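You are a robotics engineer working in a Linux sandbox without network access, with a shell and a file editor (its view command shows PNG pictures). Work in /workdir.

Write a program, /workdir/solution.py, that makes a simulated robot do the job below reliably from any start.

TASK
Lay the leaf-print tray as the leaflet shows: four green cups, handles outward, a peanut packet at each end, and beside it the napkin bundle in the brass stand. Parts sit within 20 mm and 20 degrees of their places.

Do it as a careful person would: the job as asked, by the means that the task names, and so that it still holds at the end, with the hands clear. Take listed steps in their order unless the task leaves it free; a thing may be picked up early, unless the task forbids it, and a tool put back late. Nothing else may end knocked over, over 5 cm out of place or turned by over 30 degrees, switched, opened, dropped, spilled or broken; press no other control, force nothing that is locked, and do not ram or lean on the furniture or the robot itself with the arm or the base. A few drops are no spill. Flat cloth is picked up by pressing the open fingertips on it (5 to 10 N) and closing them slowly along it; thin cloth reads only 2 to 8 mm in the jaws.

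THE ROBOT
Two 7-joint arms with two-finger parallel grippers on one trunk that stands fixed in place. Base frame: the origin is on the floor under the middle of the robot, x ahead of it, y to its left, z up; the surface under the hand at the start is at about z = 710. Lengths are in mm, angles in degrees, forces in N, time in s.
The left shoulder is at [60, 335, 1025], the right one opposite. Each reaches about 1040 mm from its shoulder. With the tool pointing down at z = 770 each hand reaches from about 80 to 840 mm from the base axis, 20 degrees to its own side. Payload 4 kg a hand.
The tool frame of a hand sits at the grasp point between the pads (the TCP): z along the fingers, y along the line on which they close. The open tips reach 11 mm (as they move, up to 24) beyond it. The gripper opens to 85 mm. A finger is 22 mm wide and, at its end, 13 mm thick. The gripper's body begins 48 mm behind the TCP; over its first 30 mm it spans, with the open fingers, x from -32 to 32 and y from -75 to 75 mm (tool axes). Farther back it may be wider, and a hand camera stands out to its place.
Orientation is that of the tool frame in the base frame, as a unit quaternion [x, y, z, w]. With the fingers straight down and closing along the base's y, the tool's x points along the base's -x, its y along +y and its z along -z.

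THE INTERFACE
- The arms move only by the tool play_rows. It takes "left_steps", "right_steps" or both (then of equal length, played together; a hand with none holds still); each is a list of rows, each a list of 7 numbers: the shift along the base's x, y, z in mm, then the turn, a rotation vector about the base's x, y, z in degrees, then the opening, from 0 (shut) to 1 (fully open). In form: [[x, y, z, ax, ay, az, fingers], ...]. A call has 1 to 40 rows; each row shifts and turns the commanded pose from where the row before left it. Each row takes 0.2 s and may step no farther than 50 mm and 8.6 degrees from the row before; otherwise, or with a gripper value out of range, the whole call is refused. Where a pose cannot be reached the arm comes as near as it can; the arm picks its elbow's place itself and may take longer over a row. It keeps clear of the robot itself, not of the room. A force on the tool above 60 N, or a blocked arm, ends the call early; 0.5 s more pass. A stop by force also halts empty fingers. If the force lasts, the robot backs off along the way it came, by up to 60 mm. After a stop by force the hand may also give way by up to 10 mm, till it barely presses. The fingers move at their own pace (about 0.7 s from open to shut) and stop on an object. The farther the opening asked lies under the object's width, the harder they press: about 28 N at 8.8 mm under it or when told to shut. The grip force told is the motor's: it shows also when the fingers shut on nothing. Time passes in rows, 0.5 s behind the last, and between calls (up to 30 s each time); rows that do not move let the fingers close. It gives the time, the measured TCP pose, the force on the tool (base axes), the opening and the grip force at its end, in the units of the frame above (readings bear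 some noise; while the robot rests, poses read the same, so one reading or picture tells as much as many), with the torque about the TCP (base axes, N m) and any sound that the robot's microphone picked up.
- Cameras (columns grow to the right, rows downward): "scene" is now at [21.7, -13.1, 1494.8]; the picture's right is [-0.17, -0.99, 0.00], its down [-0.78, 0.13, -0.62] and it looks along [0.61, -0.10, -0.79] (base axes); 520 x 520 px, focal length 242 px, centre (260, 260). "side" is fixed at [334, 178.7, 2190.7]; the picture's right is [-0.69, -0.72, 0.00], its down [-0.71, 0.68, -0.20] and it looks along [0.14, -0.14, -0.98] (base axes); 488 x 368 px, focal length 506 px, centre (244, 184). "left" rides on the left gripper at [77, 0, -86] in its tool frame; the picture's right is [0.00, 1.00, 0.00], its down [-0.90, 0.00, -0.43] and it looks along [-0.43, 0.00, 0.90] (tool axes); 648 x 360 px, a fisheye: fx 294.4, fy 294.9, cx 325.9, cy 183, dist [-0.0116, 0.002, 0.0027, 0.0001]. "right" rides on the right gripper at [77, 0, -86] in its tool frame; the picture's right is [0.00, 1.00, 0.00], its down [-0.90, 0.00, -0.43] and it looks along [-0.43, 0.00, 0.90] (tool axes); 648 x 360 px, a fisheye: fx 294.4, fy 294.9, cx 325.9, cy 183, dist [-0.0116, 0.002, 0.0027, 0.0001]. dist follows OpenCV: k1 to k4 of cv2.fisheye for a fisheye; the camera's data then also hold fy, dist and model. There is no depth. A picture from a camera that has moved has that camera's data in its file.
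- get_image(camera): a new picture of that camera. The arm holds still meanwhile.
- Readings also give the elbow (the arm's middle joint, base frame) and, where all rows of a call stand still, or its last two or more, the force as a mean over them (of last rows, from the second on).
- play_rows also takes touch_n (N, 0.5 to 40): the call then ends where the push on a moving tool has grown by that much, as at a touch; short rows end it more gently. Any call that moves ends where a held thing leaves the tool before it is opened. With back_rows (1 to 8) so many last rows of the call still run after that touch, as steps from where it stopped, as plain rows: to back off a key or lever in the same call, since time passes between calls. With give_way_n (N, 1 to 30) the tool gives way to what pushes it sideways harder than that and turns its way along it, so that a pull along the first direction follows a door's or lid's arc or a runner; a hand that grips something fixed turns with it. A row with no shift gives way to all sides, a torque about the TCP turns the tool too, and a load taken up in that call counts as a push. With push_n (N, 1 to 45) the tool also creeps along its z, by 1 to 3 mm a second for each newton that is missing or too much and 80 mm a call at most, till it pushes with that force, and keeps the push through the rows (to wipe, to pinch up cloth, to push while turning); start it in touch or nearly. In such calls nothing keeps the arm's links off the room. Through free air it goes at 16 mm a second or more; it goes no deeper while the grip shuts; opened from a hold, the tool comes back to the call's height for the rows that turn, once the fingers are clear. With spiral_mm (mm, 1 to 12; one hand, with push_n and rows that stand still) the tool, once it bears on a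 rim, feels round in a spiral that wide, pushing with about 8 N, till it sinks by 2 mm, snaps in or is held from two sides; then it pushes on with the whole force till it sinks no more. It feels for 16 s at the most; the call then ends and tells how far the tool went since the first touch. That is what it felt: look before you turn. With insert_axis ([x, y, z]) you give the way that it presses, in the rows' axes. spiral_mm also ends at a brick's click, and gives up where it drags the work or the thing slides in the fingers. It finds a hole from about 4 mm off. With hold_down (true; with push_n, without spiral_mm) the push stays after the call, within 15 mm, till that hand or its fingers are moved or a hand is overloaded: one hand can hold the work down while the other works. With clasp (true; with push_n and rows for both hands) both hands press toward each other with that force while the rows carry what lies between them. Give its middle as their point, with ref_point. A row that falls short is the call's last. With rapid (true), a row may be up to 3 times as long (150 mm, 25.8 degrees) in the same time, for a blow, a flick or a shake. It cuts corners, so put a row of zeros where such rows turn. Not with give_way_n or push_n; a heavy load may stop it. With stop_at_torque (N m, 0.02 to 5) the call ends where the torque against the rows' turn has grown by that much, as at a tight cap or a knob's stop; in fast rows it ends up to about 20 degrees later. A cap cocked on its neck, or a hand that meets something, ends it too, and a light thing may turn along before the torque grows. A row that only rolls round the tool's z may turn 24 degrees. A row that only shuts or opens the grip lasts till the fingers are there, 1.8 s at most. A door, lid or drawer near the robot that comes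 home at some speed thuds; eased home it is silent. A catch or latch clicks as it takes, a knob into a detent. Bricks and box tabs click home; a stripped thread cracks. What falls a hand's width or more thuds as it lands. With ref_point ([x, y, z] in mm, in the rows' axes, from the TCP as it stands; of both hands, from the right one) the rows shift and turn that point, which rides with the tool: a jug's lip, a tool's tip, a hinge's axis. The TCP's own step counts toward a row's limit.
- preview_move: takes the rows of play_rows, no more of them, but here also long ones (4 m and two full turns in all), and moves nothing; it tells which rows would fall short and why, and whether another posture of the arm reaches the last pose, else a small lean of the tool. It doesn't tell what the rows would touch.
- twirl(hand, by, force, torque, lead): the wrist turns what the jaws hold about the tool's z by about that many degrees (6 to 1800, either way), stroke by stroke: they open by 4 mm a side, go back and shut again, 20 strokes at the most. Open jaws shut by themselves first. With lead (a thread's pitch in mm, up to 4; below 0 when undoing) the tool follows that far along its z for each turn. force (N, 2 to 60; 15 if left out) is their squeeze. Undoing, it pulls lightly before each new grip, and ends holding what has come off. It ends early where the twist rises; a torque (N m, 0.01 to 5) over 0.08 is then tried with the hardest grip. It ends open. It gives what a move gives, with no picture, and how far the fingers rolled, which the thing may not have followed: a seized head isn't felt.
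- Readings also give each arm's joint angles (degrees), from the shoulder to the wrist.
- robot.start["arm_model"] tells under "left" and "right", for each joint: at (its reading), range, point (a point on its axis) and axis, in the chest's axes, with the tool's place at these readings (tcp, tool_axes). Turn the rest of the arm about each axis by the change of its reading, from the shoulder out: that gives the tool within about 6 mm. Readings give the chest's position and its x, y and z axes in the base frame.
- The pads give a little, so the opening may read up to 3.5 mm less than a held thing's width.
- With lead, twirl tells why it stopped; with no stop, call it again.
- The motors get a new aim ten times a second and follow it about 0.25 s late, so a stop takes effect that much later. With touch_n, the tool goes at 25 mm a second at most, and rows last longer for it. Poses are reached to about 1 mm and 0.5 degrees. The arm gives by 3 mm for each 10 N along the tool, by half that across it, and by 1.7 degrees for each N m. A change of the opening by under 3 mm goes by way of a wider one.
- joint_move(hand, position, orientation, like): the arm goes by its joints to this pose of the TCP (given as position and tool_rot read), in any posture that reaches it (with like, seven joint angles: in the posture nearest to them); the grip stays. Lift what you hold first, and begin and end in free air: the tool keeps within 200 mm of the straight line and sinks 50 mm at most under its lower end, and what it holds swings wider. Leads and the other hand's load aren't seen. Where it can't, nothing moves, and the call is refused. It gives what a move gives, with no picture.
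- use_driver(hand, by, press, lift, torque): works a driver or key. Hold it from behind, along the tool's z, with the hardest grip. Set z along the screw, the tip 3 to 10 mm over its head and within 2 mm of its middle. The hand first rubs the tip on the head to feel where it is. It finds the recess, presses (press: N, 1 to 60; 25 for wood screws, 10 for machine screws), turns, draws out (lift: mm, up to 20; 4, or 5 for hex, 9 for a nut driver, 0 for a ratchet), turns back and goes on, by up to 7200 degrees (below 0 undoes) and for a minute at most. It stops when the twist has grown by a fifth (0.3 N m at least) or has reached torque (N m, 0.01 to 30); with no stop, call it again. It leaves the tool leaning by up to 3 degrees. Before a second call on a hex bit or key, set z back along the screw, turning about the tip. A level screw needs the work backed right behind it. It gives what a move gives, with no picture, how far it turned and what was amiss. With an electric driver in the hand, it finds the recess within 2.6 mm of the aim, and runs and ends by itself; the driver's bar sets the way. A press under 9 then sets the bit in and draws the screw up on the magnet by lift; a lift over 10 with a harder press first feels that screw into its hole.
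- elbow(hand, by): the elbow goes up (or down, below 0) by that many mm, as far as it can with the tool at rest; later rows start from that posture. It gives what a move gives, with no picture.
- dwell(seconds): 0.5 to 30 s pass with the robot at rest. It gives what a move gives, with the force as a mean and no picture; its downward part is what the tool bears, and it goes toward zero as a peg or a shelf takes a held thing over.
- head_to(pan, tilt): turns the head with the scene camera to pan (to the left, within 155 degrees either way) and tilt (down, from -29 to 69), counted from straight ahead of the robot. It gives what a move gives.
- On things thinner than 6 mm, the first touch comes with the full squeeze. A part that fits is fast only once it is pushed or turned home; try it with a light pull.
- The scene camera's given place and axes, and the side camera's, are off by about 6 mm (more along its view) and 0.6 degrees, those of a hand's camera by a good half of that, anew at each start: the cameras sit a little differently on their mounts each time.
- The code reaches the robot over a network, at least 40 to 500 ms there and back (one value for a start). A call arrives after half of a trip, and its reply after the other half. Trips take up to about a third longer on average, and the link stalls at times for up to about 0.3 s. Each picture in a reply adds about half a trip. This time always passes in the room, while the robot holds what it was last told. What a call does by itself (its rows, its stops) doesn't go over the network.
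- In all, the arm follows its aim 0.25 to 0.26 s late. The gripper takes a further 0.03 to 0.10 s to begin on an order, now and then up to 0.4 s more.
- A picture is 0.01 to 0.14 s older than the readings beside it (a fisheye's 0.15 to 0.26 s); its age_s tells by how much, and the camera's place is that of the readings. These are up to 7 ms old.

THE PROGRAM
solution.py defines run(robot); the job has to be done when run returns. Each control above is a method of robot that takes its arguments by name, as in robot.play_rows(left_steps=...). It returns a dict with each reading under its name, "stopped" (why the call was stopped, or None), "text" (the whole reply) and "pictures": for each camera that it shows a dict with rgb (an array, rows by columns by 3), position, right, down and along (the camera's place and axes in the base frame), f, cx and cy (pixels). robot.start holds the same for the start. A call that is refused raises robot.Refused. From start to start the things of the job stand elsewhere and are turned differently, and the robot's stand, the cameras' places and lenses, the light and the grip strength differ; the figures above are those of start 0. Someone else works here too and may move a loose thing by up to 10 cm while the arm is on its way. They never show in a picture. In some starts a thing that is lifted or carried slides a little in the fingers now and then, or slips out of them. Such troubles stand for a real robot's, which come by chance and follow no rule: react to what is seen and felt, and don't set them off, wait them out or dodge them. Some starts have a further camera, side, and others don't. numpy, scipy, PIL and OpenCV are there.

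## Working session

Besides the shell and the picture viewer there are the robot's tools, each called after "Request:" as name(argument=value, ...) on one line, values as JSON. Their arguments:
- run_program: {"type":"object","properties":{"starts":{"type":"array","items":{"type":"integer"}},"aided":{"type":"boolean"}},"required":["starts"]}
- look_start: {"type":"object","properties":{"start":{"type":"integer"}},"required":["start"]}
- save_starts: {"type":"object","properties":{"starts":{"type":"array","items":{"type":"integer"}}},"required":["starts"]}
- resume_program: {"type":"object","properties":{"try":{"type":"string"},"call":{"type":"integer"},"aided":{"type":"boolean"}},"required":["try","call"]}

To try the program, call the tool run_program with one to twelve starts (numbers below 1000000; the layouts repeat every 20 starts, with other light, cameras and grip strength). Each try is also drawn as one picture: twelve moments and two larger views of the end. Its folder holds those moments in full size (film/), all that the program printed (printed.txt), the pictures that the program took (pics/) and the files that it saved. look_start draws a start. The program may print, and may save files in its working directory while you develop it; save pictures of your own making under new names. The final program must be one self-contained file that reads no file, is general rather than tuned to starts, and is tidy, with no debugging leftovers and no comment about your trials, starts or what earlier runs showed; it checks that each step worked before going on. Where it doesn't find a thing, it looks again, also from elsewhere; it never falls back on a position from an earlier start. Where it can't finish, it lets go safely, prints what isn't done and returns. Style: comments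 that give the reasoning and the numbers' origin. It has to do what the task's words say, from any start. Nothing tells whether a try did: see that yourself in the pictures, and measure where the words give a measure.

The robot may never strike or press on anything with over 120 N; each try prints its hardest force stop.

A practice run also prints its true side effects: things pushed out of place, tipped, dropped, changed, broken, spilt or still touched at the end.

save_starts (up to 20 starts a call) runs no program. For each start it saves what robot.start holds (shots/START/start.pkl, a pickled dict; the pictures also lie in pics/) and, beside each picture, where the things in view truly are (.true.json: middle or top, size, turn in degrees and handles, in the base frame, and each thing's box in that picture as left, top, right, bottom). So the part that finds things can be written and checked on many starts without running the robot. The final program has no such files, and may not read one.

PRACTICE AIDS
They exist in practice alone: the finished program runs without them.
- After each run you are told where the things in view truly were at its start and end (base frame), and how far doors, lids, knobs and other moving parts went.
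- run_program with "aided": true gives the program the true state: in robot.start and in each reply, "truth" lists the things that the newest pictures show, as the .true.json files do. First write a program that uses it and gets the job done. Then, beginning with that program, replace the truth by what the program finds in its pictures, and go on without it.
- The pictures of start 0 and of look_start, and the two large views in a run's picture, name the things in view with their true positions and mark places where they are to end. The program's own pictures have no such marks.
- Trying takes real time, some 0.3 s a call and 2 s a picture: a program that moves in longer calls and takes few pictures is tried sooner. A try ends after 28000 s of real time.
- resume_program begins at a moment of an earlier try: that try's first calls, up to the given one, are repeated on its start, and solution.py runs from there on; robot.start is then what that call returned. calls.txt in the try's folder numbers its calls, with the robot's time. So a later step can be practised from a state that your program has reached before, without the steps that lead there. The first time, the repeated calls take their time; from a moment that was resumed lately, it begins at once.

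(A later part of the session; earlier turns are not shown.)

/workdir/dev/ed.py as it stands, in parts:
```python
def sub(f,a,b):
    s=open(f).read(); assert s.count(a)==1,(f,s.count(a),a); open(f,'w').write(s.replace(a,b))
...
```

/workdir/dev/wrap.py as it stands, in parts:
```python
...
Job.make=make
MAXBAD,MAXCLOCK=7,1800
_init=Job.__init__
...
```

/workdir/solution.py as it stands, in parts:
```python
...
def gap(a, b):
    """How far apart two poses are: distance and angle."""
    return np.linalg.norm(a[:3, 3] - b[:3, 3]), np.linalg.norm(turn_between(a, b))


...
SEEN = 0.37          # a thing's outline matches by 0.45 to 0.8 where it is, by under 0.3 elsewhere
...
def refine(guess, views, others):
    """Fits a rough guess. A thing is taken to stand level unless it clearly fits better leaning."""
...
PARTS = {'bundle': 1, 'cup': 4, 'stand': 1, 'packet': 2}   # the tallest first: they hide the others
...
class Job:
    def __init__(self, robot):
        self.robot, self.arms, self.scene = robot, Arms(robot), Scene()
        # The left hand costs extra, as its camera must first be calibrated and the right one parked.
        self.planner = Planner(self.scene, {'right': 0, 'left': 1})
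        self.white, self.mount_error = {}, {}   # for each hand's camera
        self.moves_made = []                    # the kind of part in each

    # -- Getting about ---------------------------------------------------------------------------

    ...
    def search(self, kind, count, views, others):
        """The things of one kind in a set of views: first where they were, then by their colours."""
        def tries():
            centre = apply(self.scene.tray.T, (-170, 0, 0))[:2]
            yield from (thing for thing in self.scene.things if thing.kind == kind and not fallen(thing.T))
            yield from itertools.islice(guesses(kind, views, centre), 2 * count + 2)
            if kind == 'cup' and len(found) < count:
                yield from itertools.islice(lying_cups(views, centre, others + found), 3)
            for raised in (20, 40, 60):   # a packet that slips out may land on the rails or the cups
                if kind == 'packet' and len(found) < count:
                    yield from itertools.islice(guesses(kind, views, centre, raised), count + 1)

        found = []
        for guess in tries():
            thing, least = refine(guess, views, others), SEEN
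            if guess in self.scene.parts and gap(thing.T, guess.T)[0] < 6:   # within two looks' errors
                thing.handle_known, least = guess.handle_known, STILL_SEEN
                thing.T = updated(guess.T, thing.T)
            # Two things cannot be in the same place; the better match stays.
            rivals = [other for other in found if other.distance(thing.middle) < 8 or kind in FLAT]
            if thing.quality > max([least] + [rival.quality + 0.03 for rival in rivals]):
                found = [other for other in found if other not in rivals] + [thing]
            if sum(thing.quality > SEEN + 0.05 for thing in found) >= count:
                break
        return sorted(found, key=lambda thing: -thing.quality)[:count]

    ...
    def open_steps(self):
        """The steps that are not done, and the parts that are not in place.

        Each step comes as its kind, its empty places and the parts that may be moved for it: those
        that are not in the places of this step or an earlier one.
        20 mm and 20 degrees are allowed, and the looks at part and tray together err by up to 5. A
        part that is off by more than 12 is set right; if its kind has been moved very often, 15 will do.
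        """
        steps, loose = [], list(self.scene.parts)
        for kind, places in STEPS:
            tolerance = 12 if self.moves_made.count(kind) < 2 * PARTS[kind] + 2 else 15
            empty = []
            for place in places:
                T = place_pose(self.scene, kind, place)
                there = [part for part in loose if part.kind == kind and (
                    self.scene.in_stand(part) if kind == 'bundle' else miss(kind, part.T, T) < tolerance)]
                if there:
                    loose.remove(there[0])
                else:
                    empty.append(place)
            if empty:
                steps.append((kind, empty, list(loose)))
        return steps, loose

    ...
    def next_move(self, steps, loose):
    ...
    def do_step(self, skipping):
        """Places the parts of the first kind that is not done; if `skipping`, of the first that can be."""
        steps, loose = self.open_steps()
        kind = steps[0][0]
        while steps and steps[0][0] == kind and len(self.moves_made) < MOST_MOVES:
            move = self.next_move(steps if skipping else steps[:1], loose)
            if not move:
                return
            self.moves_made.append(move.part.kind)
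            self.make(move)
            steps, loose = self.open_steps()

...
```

```bash
cd /workdir && cat src/a_head.py src/b_shapes.py src/d_arms.py; cat dev/t3.py dev/ed.py
```

```text
"""Lays the leaf-print tray as its leaflet shows: cups, stand, napkin bundle, packets.

The hand cameras find the things by fitting the outlines of small shape models to their pictures.
A planner picks a grasp that is in reach and clear of the neighbours both where a part is and where
it is to go; if there is none, the part is first set down on the board, turned as needed. After each
move the program looks again and goes on from what it sees.

Lengths are in mm, angles in degrees. A pose is a 4 x 4 matrix in the base frame.
"""
import contextlib
import functools
import itertools
import math

import cv2
import numpy as np
from scipy.optimize import least_squares
from scipy.spatial.transform import Rotation

# ----------------------------------------------------------------------------------------------
# Poses
# ----------------------------------------------------------------------------------------------

X, Y, Z = np.eye(3)


def unit(v):
    return v / (np.linalg.norm(v, axis=-1, keepdims=True) + 1e-9)


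def ramp(x, zero, one):
    """Rises from 0 at `zero` to 1 at `one`."""
    return np.clip((x - zero) / (one - zero), 0, 1)


def wrap(angle):
    return (angle + 180) % 360 - 180


def turn(rotation_vector):
    return Rotation.from_rotvec(rotation_vector, degrees=True).as_matrix()


def turn_between(a, b):
    """The rotation vector, in base axes, that turns pose a into pose b."""
    return Rotation.from_matrix(b[:3, :3] @ a[:3, :3].T).as_rotvec(degrees=True)


def pose(position=(0, 0, 0), rotation=np.eye(3)):
    T = np.eye(4)
    T[:3, :3], T[:3, 3] = rotation, position
    return T


def shifted(T, by):
    return pose(by) @ T


def apply(T, points):
    return np.asarray(points, float) @ T[:3, :3].T + T[:3, 3]


def local(T, points):
    """Base points in the frame of pose T."""
    return (points - T[:3, 3]) @ T[:3, :3]


def upright(T):
    return pose(T[:3, 3], turn(yaw_of(T) * Z))


def between(a, b, share):
    return pose(a[:3, 3] + share * (b[:3, 3] - a[:3, 3]), turn(share * turn_between(a, b)) @ a[:3, :3])


def yaw_of(T):
    return math.degrees(math.atan2(T[1, 0] - T[0, 1], T[0, 0] + T[1, 1]))


def tilt_of(T):
    return math.degrees(math.acos(np.clip(T[2, 2], -1, 1)))


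def fallen(T):
    return tilt_of(T) > 45


def gap(a, b):
    """How far apart two poses are: distance and angle."""
    return np.linalg.norm(a[:3, 3] - b[:3, 3]), np.linalg.norm(turn_between(a, b))


def grid(xs, ys, zs):
    return np.array(list(itertools.product(xs, ys, zs)), float)


def circle(radius, z):
    a = np.radians(np.arange(0, 360, 10))
    return np.c_[radius * np.cos(a), radius * np.sin(a), np.full(len(a), z)]


# ----------------------------------------------------------------------------------------------
# The things. Sizes are measured on the things themselves. Each has its origin in the middle of
# its underside, z up.
# ----------------------------------------------------------------------------------------------

TABLE_Z = 710        # given with the robot; parts are set down by touch, so it need not be exact
BOARD_TOP = 8        # the board's thickness
TRAY_FLOOR = 3       # the tray's floor above its foot, which stands on a 1 mm placemat

# Middle line of a cup's handle, a 6 mm tube on the cup's +x side.
HANDLE = np.array([(29, 0, 51), (35, 0, 52), (40, 0, 50), (44, 0, 46), (46, 0, 38), (45, 0, 30),
                   (41, 0, 24), (35, 0, 19), (28, 0, 17)], float)


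def arch(y):
    """Edge of one of the stand's two plates: half an ellipse on the 3 mm base."""
    a = np.radians(np.arange(0, 181, 12))
    return np.c_[66 * np.cos(a), np.full(len(a), y), 3 + 65 * np.sin(a)]


def rounded(half_x, half_y, radius, z):
    ring = circle(radius, z)
    return ring + np.sign(ring + 1e-6) * (half_x - radius, half_y - radius, 0)


# How a thing looks: convex patches (colour, corner points, normal if it shows from one side only).
# Later patches cover earlier ones.
LOOKS = {
    'cup': [('green', np.r_[circle(26, 3), circle(27.5, 58)], None),
            ('white', circle(29.8, 63), Z), ('white', circle(25, 0), -Z)],
    'packet': [('red', np.r_[grid((-57.5, 57.5), (-27, 27), (9.5,)),
                             grid((-36, 36), (-17, 17), (1, 18))], None),
               ('white', np.r_[grid((7, 42), (-26.5, 26.5), (10,)),
                               grid((7, 42), (-14, 14), (17,))], Z)],
    'stand': [('brass', grid((-66, 66), (-19, 19), (0, 3)), None),
              ('brass', np.r_[arch(-12), arch(-9.5)], None),
              ('brass', np.r_[arch(12), arch(9.5)], None)],
    'bundle': [('white', grid((-57.5, 57.5), (-7.5, 7.5), (0, 105)), None),
               ('green', grid((-14, 14), (-7.5, 7.5), (105,)), Z),
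               ('green', grid((-14, 14), (7.5,), (0, 105)), Y),
               ('green', grid((-14, 14), (-7.5,), (0, 105)), -Y)],
    'tray': [('print', rounded(97.5, 172.5, 60, 14.5), None)],
    'board': [('wood', grid((-95, 95), (-265, 265), (BOARD_TOP - 1.5,)), None)],
}
CORNERS = {kind: np.concatenate([p[1] for p in patches]) for kind, patches in LOOKS.items()}
MIDDLE = {kind: (p.min(0) + p.max(0)) / 2 for kind, p in CORNERS.items()}

FLAT = ('tray', 'board')

# The room a thing takes: boxes (lowest corner, highest corner, radius of the upright edges).
SOLIDS = {
    # A handle's direction is seen to some 5 degrees only, so its box is wider than the handle.
    'cup': [((-29, -29, 0), (29, 29, 63), 29), ((25, -8, 14), (51, 8, 57), 0)],
    'packet': [((-57.5, -27, 0), (57.5, 27, 19), 0)],
    'stand': [((-66, -19, 0), (66, 19, 3), 0)] + [
        ((-x, -12, 0), (x, 12, z), 0) for x, z in ((65, 26), (57, 46), (42, 60), (23, 68))],
    'bundle': [((-57.5, -7.5, 0), (57.5, 7.5, 105), 0)],
    # The rails on the board that hold the bundle.
    'board': [((-42, -2, 0), (42, 32, 34), 0)],
    # The hands have no business beyond the placemat's left end, where the 239 mm leaflet leans back
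    # on its easel, nor among the tea things farther out on the right.
    'tray': [((x, 222, 0), (300, 650, z), 0) for x, z in ((0, 90), (50, 170), (95, 245))] + [
        ((-30, -800, 0), (400, -410, 130), 0)],
}


def plan_distance(points, half, radius):
    """How far points lie outside a rounded rectangle about the origin, seen from above."""
    x, y = abs(points[..., 0]) - half[0] + radius, abs(points[..., 1]) - half[1] + radius
    return np.hypot(np.maximum(x, 0), np.maximum(y, 0)) + np.minimum(np.maximum(x, y), 0) - radius


class Thing:
    def __init__(self, kind, T, quality=0.0):
        self.kind, self.T, self.quality = kind, T, quality
        self.handle_known = False

    @property
    def middle(self):
        return apply(self.T, MIDDLE[self.kind])

    @property
    def corners(self):
        return apply(self.T, CORNERS[self.kind])

    def distance(self, points):
        """How far points lie outside the thing; negative inside it."""
        points, least = local(self.T, points), np.inf
        for low, high, radius in SOLIDS[self.kind]:
            p, half = points - np.add(low, high) / 2, np.subtract(high, low) / 2
            side, top = plan_distance(p, half, radius), abs(p[..., 2]) - half[2]
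            least = np.minimum(least, np.hypot(np.maximum(side, 0), np.maximum(top, 0))
                               + np.minimum(np.maximum(side, top), 0))
        return least

    def __repr__(self):
        x, y, z = self.T[:3, 3]
        return (f'{self.kind} at ({x:.0f}, {y:.0f}, {z:.0f}), turned {yaw_of(self.T):.0f}, '
                f'leaning {tilt_of(self.T):.0f}')


# ----------------------------------------------------------------------------------------------
# The hand's shape, in tool axes
# ----------------------------------------------------------------------------------------------

FULL_OPENING = 85
CAMERA = np.array([77., 0, -86])   # the hand camera's place
CAMERA_LEAN = 25.5                 # it looks back at the fingers by this angle


def tip_reach(opening):
    """How far the fingertips reach beyond the TCP: they swing on 57.5 mm links, from 11 to 24."""
    return math.sqrt(57.5 ** 2 - (opening / 2 - 5.5) ** 2) - 33


def finger_blocks(opening):
    """Convex blocks, each given by its corners, that hold the fingers and their links.

    The sizes come from touching a known edge with the hand at several openings. The first two
    blocks are the fingers themselves.
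    """
    y, z = opening / 2, tip_reach(opening)
    link_z = -1.5 - 0.22 * opening - 0.0018 * opening ** 2
    one = [grid((-11, 11), (y, y + 13), (z - 37, z)),                # the finger
           grid((-19, 19), (y + 1, y + 17), (z - 52, z - 37)),       # its knuckle
           np.stack([grid((-19, 19), (5, 21), (-80,)),               # the inner link
                     grid((-19, 19), (y + 1, y + 16), (z - 42,))], 1).reshape(-1, 3),
           grid((-6, 6), (y + 17, y + 37.5), (-93, link_z))]         # the outer link
    return [block * (1, side, 1) for block in one for side in (1, -1)]


BODY_BLOCKS = [grid((-32, 32), (-24, 24), (-62, -48)),      # palm
               grid((-32, 32), (-42, 42), (-82, -62)),
               grid((-54, 40), (-42, 42), (-142, -82)),     # motor
               grid((40, 98), (-22, 22), (-125, -80)),      # camera
               grid((40, 82), (-46, 46), (-165, -138)),     # its bracket
               grid((-42, 42), (-42, 42), (-300, -142))]    # wrist


def skin(block, spacing):
    """Points all over the faces of a block that is given by its eight corners."""
    corners = block.reshape(2, 2, 2, 3)
    sizes = [np.linalg.norm(np.diff(corners, axis=axis), axis=-1).max() for axis in range(3)]
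    shares = grid(*(np.linspace(0, 1, math.ceil(size / spacing) + 1) for size in sizes))
    shares = shares[(shares % 1 == 0).any(1)]
    weights = np.stack([1 - shares, shares], -1)
    return np.einsum('ni,nj,nk,ijkl->nl', weights[:, 0], weights[:, 1], weights[:, 2], corners)


@functools.cache
def hand_points(opening, with_fingers=True):
    """Points on a hand that is open by so much."""
    return np.concatenate([skin(block, 10) for block in finger_blocks(opening)[0 if with_fingers else 2:]]
                          + [skin(block, 20) for block in BODY_BLOCKS])


@functools.cache
def part_points(kind):
    """Points on a part."""
    points = [skin(grid(*zip(low, high)), 10) for low, high, radius in SOLIDS[kind] if not radius]
    points += [circle(radius, z) for low, high, radius in SOLIDS[kind] if radius
               for z in np.linspace(low[2], high[2], 5)]
    return np.concatenate(points)

# ----------------------------------------------------------------------------------------------
# The arms
# ----------------------------------------------------------------------------------------------

SIDES = {'left': 1, 'right': -1}
# Link lengths from the arm model: shoulder to elbow, elbow to wrist, wrist to TCP.
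UPPER_ARM, FOREARM, HAND = 420.8, 314.4, 309.5
# The wrist can be 243 to 735 mm from the shoulder; the elbow is kept off both its ends.
NEAR, FAR = 270, 722


def shoulder(hand):
    return np.array([60, 335 * SIDES[hand], 1025.0])


def pointing(bearing, pitch):
    """The tool's axes when it leans `pitch` from straight down toward `bearing`, camera on top."""
    return turn(bearing * Z) @ turn(-pitch * Y) @ np.diag([1., -1, -1])


def postures(hand, tools):
    """Joint angles with the elbow straight up, for an array of tool poses, and the arm's stretch.

    The wrist has two solutions; they come along the first axis, joint 6 positive, then negative.
    """
    to_wrist = tools[..., :3, 3] - HAND * tools[..., :3, 2] - shoulder(hand)
    stretch = np.linalg.norm(to_wrist, axis=-1)
    d = np.clip(stretch, UPPER_ARM - FOREARM + 1, UPPER_ARM + FOREARM - 1)
    bearing = np.arctan2(to_wrist[..., 1], to_wrist[..., 0])
    lift = (np.arccos(to_wrist[..., 2] / stretch)
            - np.arccos((UPPER_ARM ** 2 + d ** 2 - FOREARM ** 2) / (2 * UPPER_ARM * d)))
    bend = np.pi - np.arccos((UPPER_ARM ** 2 + FOREARM ** 2 - d ** 2) / (2 * UPPER_ARM * FOREARM))
    forearm = Rotation.from_euler('ZY', np.c_[bearing.ravel(), (lift + bend).ravel()]).as_matrix()
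    m = np.swapaxes(forearm.reshape(d.shape + (3, 3)), -1, -2) @ tools[..., :3, :3] * (-1, -1, 1)
    side, solutions = SIDES[hand], []
    for s in (1, -1):
        solutions.append(np.stack([
            -side * bearing, lift, 0 * lift, bend,
            side * np.arctan2(s * m[..., 1, 2], s * m[..., 0, 2]),
            s * np.arccos(np.clip(m[..., 2, 2], -1, 1)),
            side * np.arctan2(s * m[..., 2, 1], -s * m[..., 2, 0])], -1))
    return np.degrees(solutions), stretch


def strain(hand, paths):
    """How awkward paths of tool poses (path, step, 4, 4) are for an arm; infinite out of reach.

    Also returns the posture to begin each in. Along a path the wrist either keeps to one of its
    solutions or bends straight through from one to the other.
    """
    joints, stretch = postures(hand, paths)
    straight = np.where(abs(joints[0, ..., 4:5]) <= 90, joints[0], joints[1])
    joints = np.concatenate([joints, straight[None]])
    roll, bend, twist = joints[..., 4], joints[..., 5], joints[..., 6]
    swing = (abs(np.diff(roll)) + abs(np.diff(twist))).max(-1, initial=0)
    # Each ramp rises to 1 as a joint, or the arm's stretch, nears its end.
    cost = (ramp(np.maximum(abs(roll), abs(twist)), 110, 170).max(-1) + ramp(swing, 40, 120)
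            + ramp(abs(bend), 90, 112).max(-1) + ramp(stretch, FAR - 30, FAR).max(-1)
            + ramp(stretch, NEAR + 80, NEAR).max(-1) + 0.2 * abs(roll).mean(-1) / 90)
    # The wrist's joints end at 175, 117 and 175 degrees.
    limits = ((abs(roll) > 168) | (abs(bend) > 112) | (abs(twist) > 168) | (abs(joints[..., 0]) > 100)
              | (stretch < NEAR) | (stretch > FAR)).any(-1) | (swing > 170)
    cost[limits] = np.inf
    which = cost.argmin(0)
    return cost.min(0), joints[which, np.arange(len(paths)), 0]


def rows_between(a, b, opening, step):
    """Rows along the straight way from pose a to b, eased at both ends so that nothing swings."""
    shift, rotation = b[:3, 3] - a[:3, 3], turn_between(a, b)
    # A row may turn 8.6 degrees; slow rows turn slowly too.
    count = max(np.linalg.norm(shift) / step, np.linalg.norm(rotation) / min(7, step))
    shares = np.ones(max(1, math.ceil(count)))
    if step > 10:
        shares = np.r_[0.25, 0.6, shares[1:], 0.6, 0.25]
    return [[*map(float, shift * s), *map(float, rotation * s), opening / FULL_OPENING]
            for s in shares / shares.sum()]


class Arms:
    """Moves the arms and keeps their latest readings."""

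    def __init__(self, robot):
        self.robot = robot
        self.readings = robot.start
        self.opening = dict.fromkeys(SIDES, FULL_OPENING)   # as last ordered
        self.holding = False                                # only one hand works at a time

    def tool(self, hand):
        return pose(self.readings[hand + '_position'],
                    Rotation.from_quat(self.readings[hand + '_tool_rot']).as_matrix())

    def width(self, hand):
        return self.readings[hand + '_gripper_width']

    def play(self, hand, rows, **options):
        """Plays rows, 40 to a call. Returns why they were stopped, or None."""
        for first in range(0, len(rows), 40):
            self.readings = self.robot.play_rows(**{hand + '_steps': rows[first:first + 40]}, **options)
            if self.readings['stopped']:
                self.holding &= 'left the tool' not in self.readings['stopped']
                return self.readings['stopped']
        return None

    def still(self, hand, count):
        return [[0.0] * 6 + [self.opening[hand] / FULL_OPENING]] * count

    def go(self, hand, *way, step=35):
        """Moves straight from pose to pose and lets the arm settle. Returns why it stopped, or None."""
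        rows = []
        for a, b in zip((self.tool(hand),) + way, way):
            rows += rows_between(a, b, self.opening[hand], step)
        return self.play(hand, rows + self.still(hand, 2))

    def feel(self, hand, target, force, step):
        """Moves slowly toward a pose; stops at a touch. Returns why it stopped, or None."""
        rows = rows_between(self.tool(hand), target, self.opening[hand], step)
        return self.play(hand, rows, touch_n=force)

    def can_follow(self, hand, way):
        """Whether the arm, from its present posture, reaches every pose on a way."""
        rows = []
        for a, b in zip([self.tool(hand)] + way, way):
            rows.append([*map(float, b[:3, 3] - a[:3, 3]), *map(float, turn_between(a, b)), 1.0])
        return 'fall short' not in self.robot.preview_move(**{hand + '_steps': rows})['text']

    def swing(self, hand, target, posture=None):
        """Takes an empty hand to a pose in free air by its joints, in a known good posture."""
        if posture is None:
            posture = strain(hand, target[None, None])[1][0]
        try:
            self.readings = self.robot.joint_move(
                hand=hand, position=target[:3, 3].tolist(), like=posture.tolist(),
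                orientation=Rotation.from_matrix(target[:3, :3]).as_quat().tolist())
        except self.robot.Refused:
            return False
        return not self.readings['stopped']

    def set_fingers(self, hand, opening):
        self.opening[hand] = float(np.clip(opening, 0, FULL_OPENING))
        return self.play(hand, self.still(hand, 3))

exec(open('dev/vt.py').read())
import json
def truth_scene(st):
    TT={}
    for f in glob.glob(f'shots/{st}/**/*.true.json',recursive=True):
        d=json.load(open(f))
        for t in (d if isinstance(d,list) else d.get('things',d)):
            if t['name'] in NAMES: TT[(t['name'],tuple(t['centre']))]=t
    sc=Scene()
    for t in TT.values():
        k=NAMES[t['name']]; R=turn((t['yaw']+(90 if k in('packet','tray','board') else 0))*Z)
        off={'cup':(10,0,31.5),'packet':(0,0,9.5),'stand':(0,0,34),'bundle':(0,0,52.5),'tray':(0,0,8.5),'board':(0,0,17)}[k]
        th=Thing(k,pose(np.array(t['centre'])-R@off,R))
        if k=='tray': sc.tray=th
        elif k=='board': sc.board=th
        else: sc.parts.append(th)
    if sc.tray is None:
        bd=sc.board.T[:3,3]; sc.tray=Thing('tray',pose((round((bd[0]+278-12)/50)*50+12, round((bd[1]-52+22)/50)*50-22,711),turn(1.5*Z)))
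    for p in sc.parts: p.T=sc.resting(p.kind,p.T)
    return sc
def desc(m):
    tool=m.start@m.grasp; t2=m.goal@m.grasp
    return f"{m.part.kind[:3]}/{m.hand[0]}/p{180-tilt_of(tool):.0f}/x{m.grasp[0,3]:.0f}/c{m.cost:.1f}"
if __name__=='__main__':
  for st in map(int,sys.argv[1:]):
    sc=truth_scene(st); P=Planner(sc,{'right':0,'left':1.0}); done=[]; out=[]; t0=time.time()
    for kind,places in STEPS:
        places=list(places)
        for _ in range(8):
            if not places: break
            goals=[(g,p) for p in places for g in goals_for(sc,kind,p)]
            m=P.plan([p for p in sc.of_kind(kind) if p not in done],[g for g,_ in goals])
            if m is None: out.append('FAIL-'+kind); break
            t1=time.time(); way=P.carry(m); t1=time.time()-t1; h=(way[0]@np.linalg.inv(m.grasp))[2,3]-710
            r=sc.hand_room(m.part,np.array([m.start@m.grasp,m.goal@m.grasp]))
            hit=[p for g,p in goals if g[0] is m.goal]
            out.append(f'{kind[0]}{h:.0f}'+('L' if len(way)>2 else '')+(f'({t1:.0f}s)' if t1>2 else '')+('' if hit else '*'))
            m.part.T=sc.resting(kind,upright(m.goal))
            if hit: places.remove(hit[0]); done.append(m.part)
    print(st,sc.tray.T[:2,3],len(sc.parts),f'{time.time()-t0:.0f}s',' '.join(out),flush=True)
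def sub(f,a,b):
    s=open(f).read(); assert s.count(a)==1,(f,s.count(a),a); open(f,'w').write(s.replace(a,b))
def cut(f,a,b,new):
    s=open(f).read(); i=s.index(a); j=s.index(b,i) if b else len(s); open(f,'w').write(s[:i]+new+s[j:])
A,B,C,D,E,F=['src/'+n+'.py' for n in 'a_head b_shapes c_vision d_arms e_plan f_job'.split()]; W='dev/wrap.py'
```

```bash
cd /workdir && cat > tmp/e1.py <<'EOF'
exec(open('dev/ed.py').read())
sub(F,'''        found = []
        for guess in tries():
            thing, least = refine(guess, views, others), SEEN
            if guess in self.scene.parts and gap(thing.T, guess.T)[0] < 6:   # within two looks' errors
''','''        found = []
        for guess in tries():
            # Others move a thing by 100 mm at most, so what looks like the tray farther off is not it.
            if kind == 'tray' and (found or self.moves_made) and gap(guess.T, self.scene.tray.T)[0] > 130:
                continue
            thing, least = refine(guess, views, others), SEEN
            if guess in self.scene.things and gap(thing.T, guess.T)[0] < 6:   # within two looks' errors
''')
sub(F,'''        self.moves_made = []                    # the kind of part in each
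''','''        self.moves_made = []                    # the kind of part in each
        self.stubborn = set()                   # the kinds that have proved hard to place
''')
sub(F,'''        part that is off by more than 12 is set right; if its kind has been moved very often, 15 will do.
''','''        part that is off by more than 12 is set right; where that proves hard, 15 will do.
''')
sub(F,'''            tolerance = 12 if self.moves_made.count(kind) < 2 * PARTS[kind] + 2 else 15
            empty = []
''','''            tolerance, empty = 15 if kind in self.stubborn else 12, []
''')
sub(F,'''            move = self.next_move(steps if skipping else steps[:1], loose)
            if not move:
                return
''','''            move = self.next_move(steps if skipping else steps[:1], loose)
            if not move or self.moves_made.count(kind) > 2 * PARTS[kind]:
                self.stubborn.add(kind)
            if not move:
                return
''')
EOF
python3 tmp/e1.py && cat src/*.py > solution.py && awk 'length>110{print FILENAME": "FNR}' solution.py; python3 -m pyflakes solution.py 2>/dev/null; python3 -c "import solution"; cat dev/t13.py dev/t14.py; ls runs/027_start213 runs/024_start3188; du -sh /workdir; df -h /workdir | tail -1
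```

```text
# offline regression of the first recognise of each survey
exec(open('dev/vt.py').read())
import re
for run in sys.argv[1:]:
    R=pickle.load(open(run+'/rec.pkl','rb')); S=R['shots']
    ends=[(int(m.group(1)),m.group(2)) for m in re.finditer(r'p(\d+)\] recognise (\w+)',open(run+'/log.txt').read())]
    out=[]; prev=None
    for n,(e,res) in enumerate(ends):
        skip=prev and prev[1]=='False' and e-prev[0]==5 and not prev[2]; prev=(e,res,skip)
        if skip: continue
        a=e-6 if n==0 else e-4
        V=mkviews(S[a:e+1],R['mount']['right'],R['white']['right'])
        J=Job.__new__(Job); J.scene=Scene(); J.moves_made=['x']*n
        th=[Thing(k,T) for k,T in S[a]['things']]
        for t in th:
            t.handle_known=True
            if t.kind in FLAT: setattr(J.scene,t.kind,t)
            else: J.scene.parts.append(t)
        ok=J.recognise(V)
        sh=max([0]+[min(gap(p.T,t.T)[0] for t in th if t.kind==p.kind) for p in J.scene.parts]) if n else 0
        out.append(f"{res[0]}>{str(ok)[0]}{len(J.scene.parts)}/d{sh:.0f}/q{min(p.quality for p in J.scene.parts):.2f}/l{sum(tilt_of(p.T)>4 for p in J.scene.parts)}")
    print(run[-8:],' '.join(out),flush=True)
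exec(open('dev/vt.py').read())
from cam import load
CA=np.array([[0,1,0],[-0.9026,0,-0.4305],[-0.4305,0,0.9026]]).T
def pics(run):
    out={}
    for f in sorted(glob.glob(run+'/pics/*_right.png')+glob.glob(run+'/pics/*_left.png')):
        n=f.split('/')[-1][:-4]
        if not n.startswith('000'): out[n]=f
    return out
def view(f,white,err):
    c=load(f); A=np.array([c[k] for k in('right','down','along')]).T; R=Rotation.from_matrix(A@CA.T).as_matrix()
    return View(c,white,err,pose(c['position']-R@CAMERA,R),85)
def job(run):
    P=pics(run); names=list(P); white=white_of(load(P[names[0]])['rgb'])
    J=Job.__new__(Job); J.scene=Scene(); J.planner=Planner(J.scene,{'right':0,'left':1}); J.moves_made=[]
    v=[view(P[n],white,np.zeros(6)) for n in names[:8]]
    J.scene.tray=max((refine(g,v[:1],()) for g in itertools.islice(guesses('tray',v[:1],(750,-100)),3)),key=lambda t:t.quality)
    err=calibrate(v[1:5],J.scene.tray); [x.mount(err) for x in v]; J.recognise(v[1:8]); J.moves_made=['x']
    J.first=list(J.scene.parts)
    def V(a,b): return [view(P[n],white,err) for n in names if a<=int(n[:3])<=b and 'right' in n]
    return J,V
def laid(J,kinds=('cup','stand','bundle')):
    sc=J.scene; sc.parts=[p for p in sc.parts if p.kind not in kinds]
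    for k,pl in STEPS:
        for p in pl if k in kinds else ():
            t=Thing(k,goals_for(sc,k,p)[0][0]); t.handle_known=True; sc.parts.append(t)
def desc(J,m):
    if not m: return 'no move'
    tool=m.start@m.grasp; way=J.planner.carry(m)
    return f'{m.part} -> {m.goal[:3,3]} yaw {yaw_of(m.goal):.0f} tip {tilt_of(m.goal):.0f} | {m.hand} pitch {180-tilt_of(tool):.0f} tcp {m.grasp[:3,3]} cost {m.cost:.1f} room {J.scene.hand_room(m.part,np.array([tool,m.goal@m.grasp]))} h {(way[0]@np.linalg.inv(m.grasp))[2,3]-710:.0f} n{len(way)}'
def scene_job(f):
    J=Job.__new__(Job); J.scene=Scene(); J.planner=Planner(J.scene,{'right':0,'left':1}); J.moves_made=['x']
    for k,T in pickle.load(open(f,'rb')):
        t=Thing(k,T); t.handle_known=True
        if k in FLAT: setattr(J.scene,k,t)
        else: J.scene.parts.append(t)
    return J
runs/024_start3188:
calls.txt
film.png
printed.txt
solution.py

runs/027_start213:
calls.txt
film.png
log.txt
printed.txt
solution.py
1.7G	/workdir
/dev/vda        252G  3.0G   79G   4% /
```

```bash
cd /workdir && cat > tmp/e2.py <<'EOF'
exec(open('dev/ed.py').read())
sub(F,'if guess in self.scene.things and gap(','if guess in self.scene.parts and gap(')
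EOF
python3 tmp/e2.py && cat src/*.py > solution.py && cp solution.py tmp/final_028.py && awk 'length>110{print FILENAME": "FNR}' solution.py; python3 -c "import solution"; diff tmp/final_024.py solution.py | head -220
```

```text
605,606c605,606
< def guesses(kind, views, centre):
<     """Likely poses of an upright thing, best first.
---
> def guesses(kind, views, centre, raised=0):
>     """Likely poses of an upright thing, on the board's level or `raised` above it, best first.
612c612
<     foot = TABLE_Z + (0 if kind in FLAT else BOARD_TOP - 2)
---
>     foot = TABLE_Z + raised + (0 if kind in FLAT else BOARD_TOP - 2)
863a864,869
> def sampled(way):
>     """Poses along a way, about 15 mm or degrees apart."""
>     return np.array([between(a, b, share) for a, b in zip(way, way[1:])
>                      for share in np.linspace(0, 1, 2 + int(max(gap(a, b)) / 15))])
> 
> 
1071c1077,1080
<         """Ways for a part, seen from above: straight, or along the lane between the board and the tray."""
---
>         """Ways for a part, seen from above: straight, or along the lane between the board and the tray.
> 
>         The lane is entered squarely, or aslant where its far end is out of reach.
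>         """
1075,1076c1084,1086
<         for x in (-160, -170, -150, -180, -140):   # the tray ends at -98, the board begins near -190
<             points = np.array([start, (x, *start[1:]), (x, *goal[1:]), goal])
---
>         # The tray ends at -98 and the board begins near -190.
>         for slant, x in itertools.product((0, 0.5), (-170, -155, -185, -140)):
>             points = np.array([start, (x, *(start + slant * (goal - start))[1:]), (x, *goal[1:]), goal])
1080a1091,1096
>     def way_over_things(self, part, route):
>         """For how many mm a route leads a part's middle over other things or within a finger of them."""
>         points = at_height(sampled(route), TABLE_Z + 25)[:, :3, 3]
>         over = self.scene.room(points[1:, None], [part], ground=0) < 13
>         return over @ np.linalg.norm(np.diff(points, axis=0), axis=1)
> 
1084,1085c1100,1102
<         A part may slip out, so it goes as low as it can, and round things rather than over them.
<         It may also slide down in the fingers, and must then still pass with 8 mm to spare.
---
>         A part may slip out, so it goes as low as it can, and round things rather than over them:
>         a millimetre of way over something counts as much as one of height. It may also slide down
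>         in the fingers, and must then still pass with 8 mm to spare.
1087a1105,1109
>         ways = []
>         for route in self.routes(move):
>             over = self.way_over_things(move.part, route)
>             ways += [(height + over, at_height(np.array(route), TABLE_Z + height) @ move.grasp)
>                      for height in range(45, 176, 10)]
1089,1093c1111,1114
<         for height, route in itertools.product(range(45, 176, 10), list(self.routes(move))):
<             way = at_height(np.array(route), TABLE_Z + height) @ move.grasp
<             tools = np.array([between(a, b, share) for a, b in zip(way, way[1:])
<                               for share in np.linspace(0, 1, 2 + int(max(gap(a, b)) / 15))])
<             if len(route) == 2 or np.isfinite(strain(move.hand, tools[None])[0][0]):
---
>         for _, way in sorted(ways, key=lambda option: option[0]):
>             tools = sampled(way)
>             # The straight way is known to be in reach.
>             if len(way) == 2 or np.isfinite(strain(move.hand, tools[None])[0][0]):
1184a1206,1216
> def less_rolled(T):
>     """The pose by which to grasp a packet that leans sideways, as it does over the board's edge.
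> 
>     Leaning with it by over 10 degrees, the hand would put a finger into the table. The pads reach
>     4 mm below the packet's edges, so they still catch both if the hand leans up to 11 degrees less.
>     """
>     roll = math.degrees(math.asin(T[2, 1]))
>     back = -math.copysign(np.clip(abs(roll) - 10, 0, 11), roll)
>     return T @ pose(MIDDLE['packet'], turn(back * X)) @ pose(-MIDDLE['packet'])
> 
> 
1199a1232
>         self.stubborn = set()                   # the kinds that have proved hard to place
1276a1310,1312
>             for raised in (20, 40, 60):   # a packet that slips out may land on the rails or the cups
>                 if kind == 'packet' and len(found) < count:
>                     yield from itertools.islice(guesses(kind, views, centre, raised), count + 1)
1279a1316,1318
>             # Others move a thing by 100 mm at most, so what looks like the tray farther off is not it.
>             if kind == 'tray' and (found or self.moves_made) and gap(guess.T, self.scene.tray.T)[0] > 130:
>                 continue
1308a1348,1349
>             elif part.kind == 'packet':
>                 part.T = less_rolled(part.T)
1500c1541
<         part that is off by more than 12 is set right; if its kind has been moved very often, 15 will do.
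---
>         part that is off by more than 12 is set right; where that proves hard, 15 will do.
1504,1505c1545
<             tolerance = 12 if self.moves_made.count(kind) < 2 * PARTS[kind] + 2 else 15
<             empty = []
---
>             tolerance, empty = 15 if kind in self.stubborn else 12, []
1561a1602,1603
>             if not move or self.moves_made.count(kind) > 2 * PARTS[kind]:
>                 self.stubborn.add(kind)
1589,1590c1631,1632
<         return [f'{missing.count(kind)} of {count} {kind}(s) not in place'
<                 for kind, count in PARTS.items() if kind in missing]
---
>         return [f'{missing.count(kind)} of {PARTS[kind]} {kind}(s) not in place'
>                 for kind in dict.fromkeys(missing)]
```

```bash
cd /workdir && sed -e 's/^MAXBAD,MAXCLOCK=7,1800/MAXBAD,MAXCLOCK=99,99999/' -e "/pickle.dump(dict(shots/d" dev/wrap.py > dev/wrap_light.py && cat src/*.py dev/wrap_light.py > solution.py && python3 -c "import solution" && rm -f log.txt
```

```text
(no output)
```

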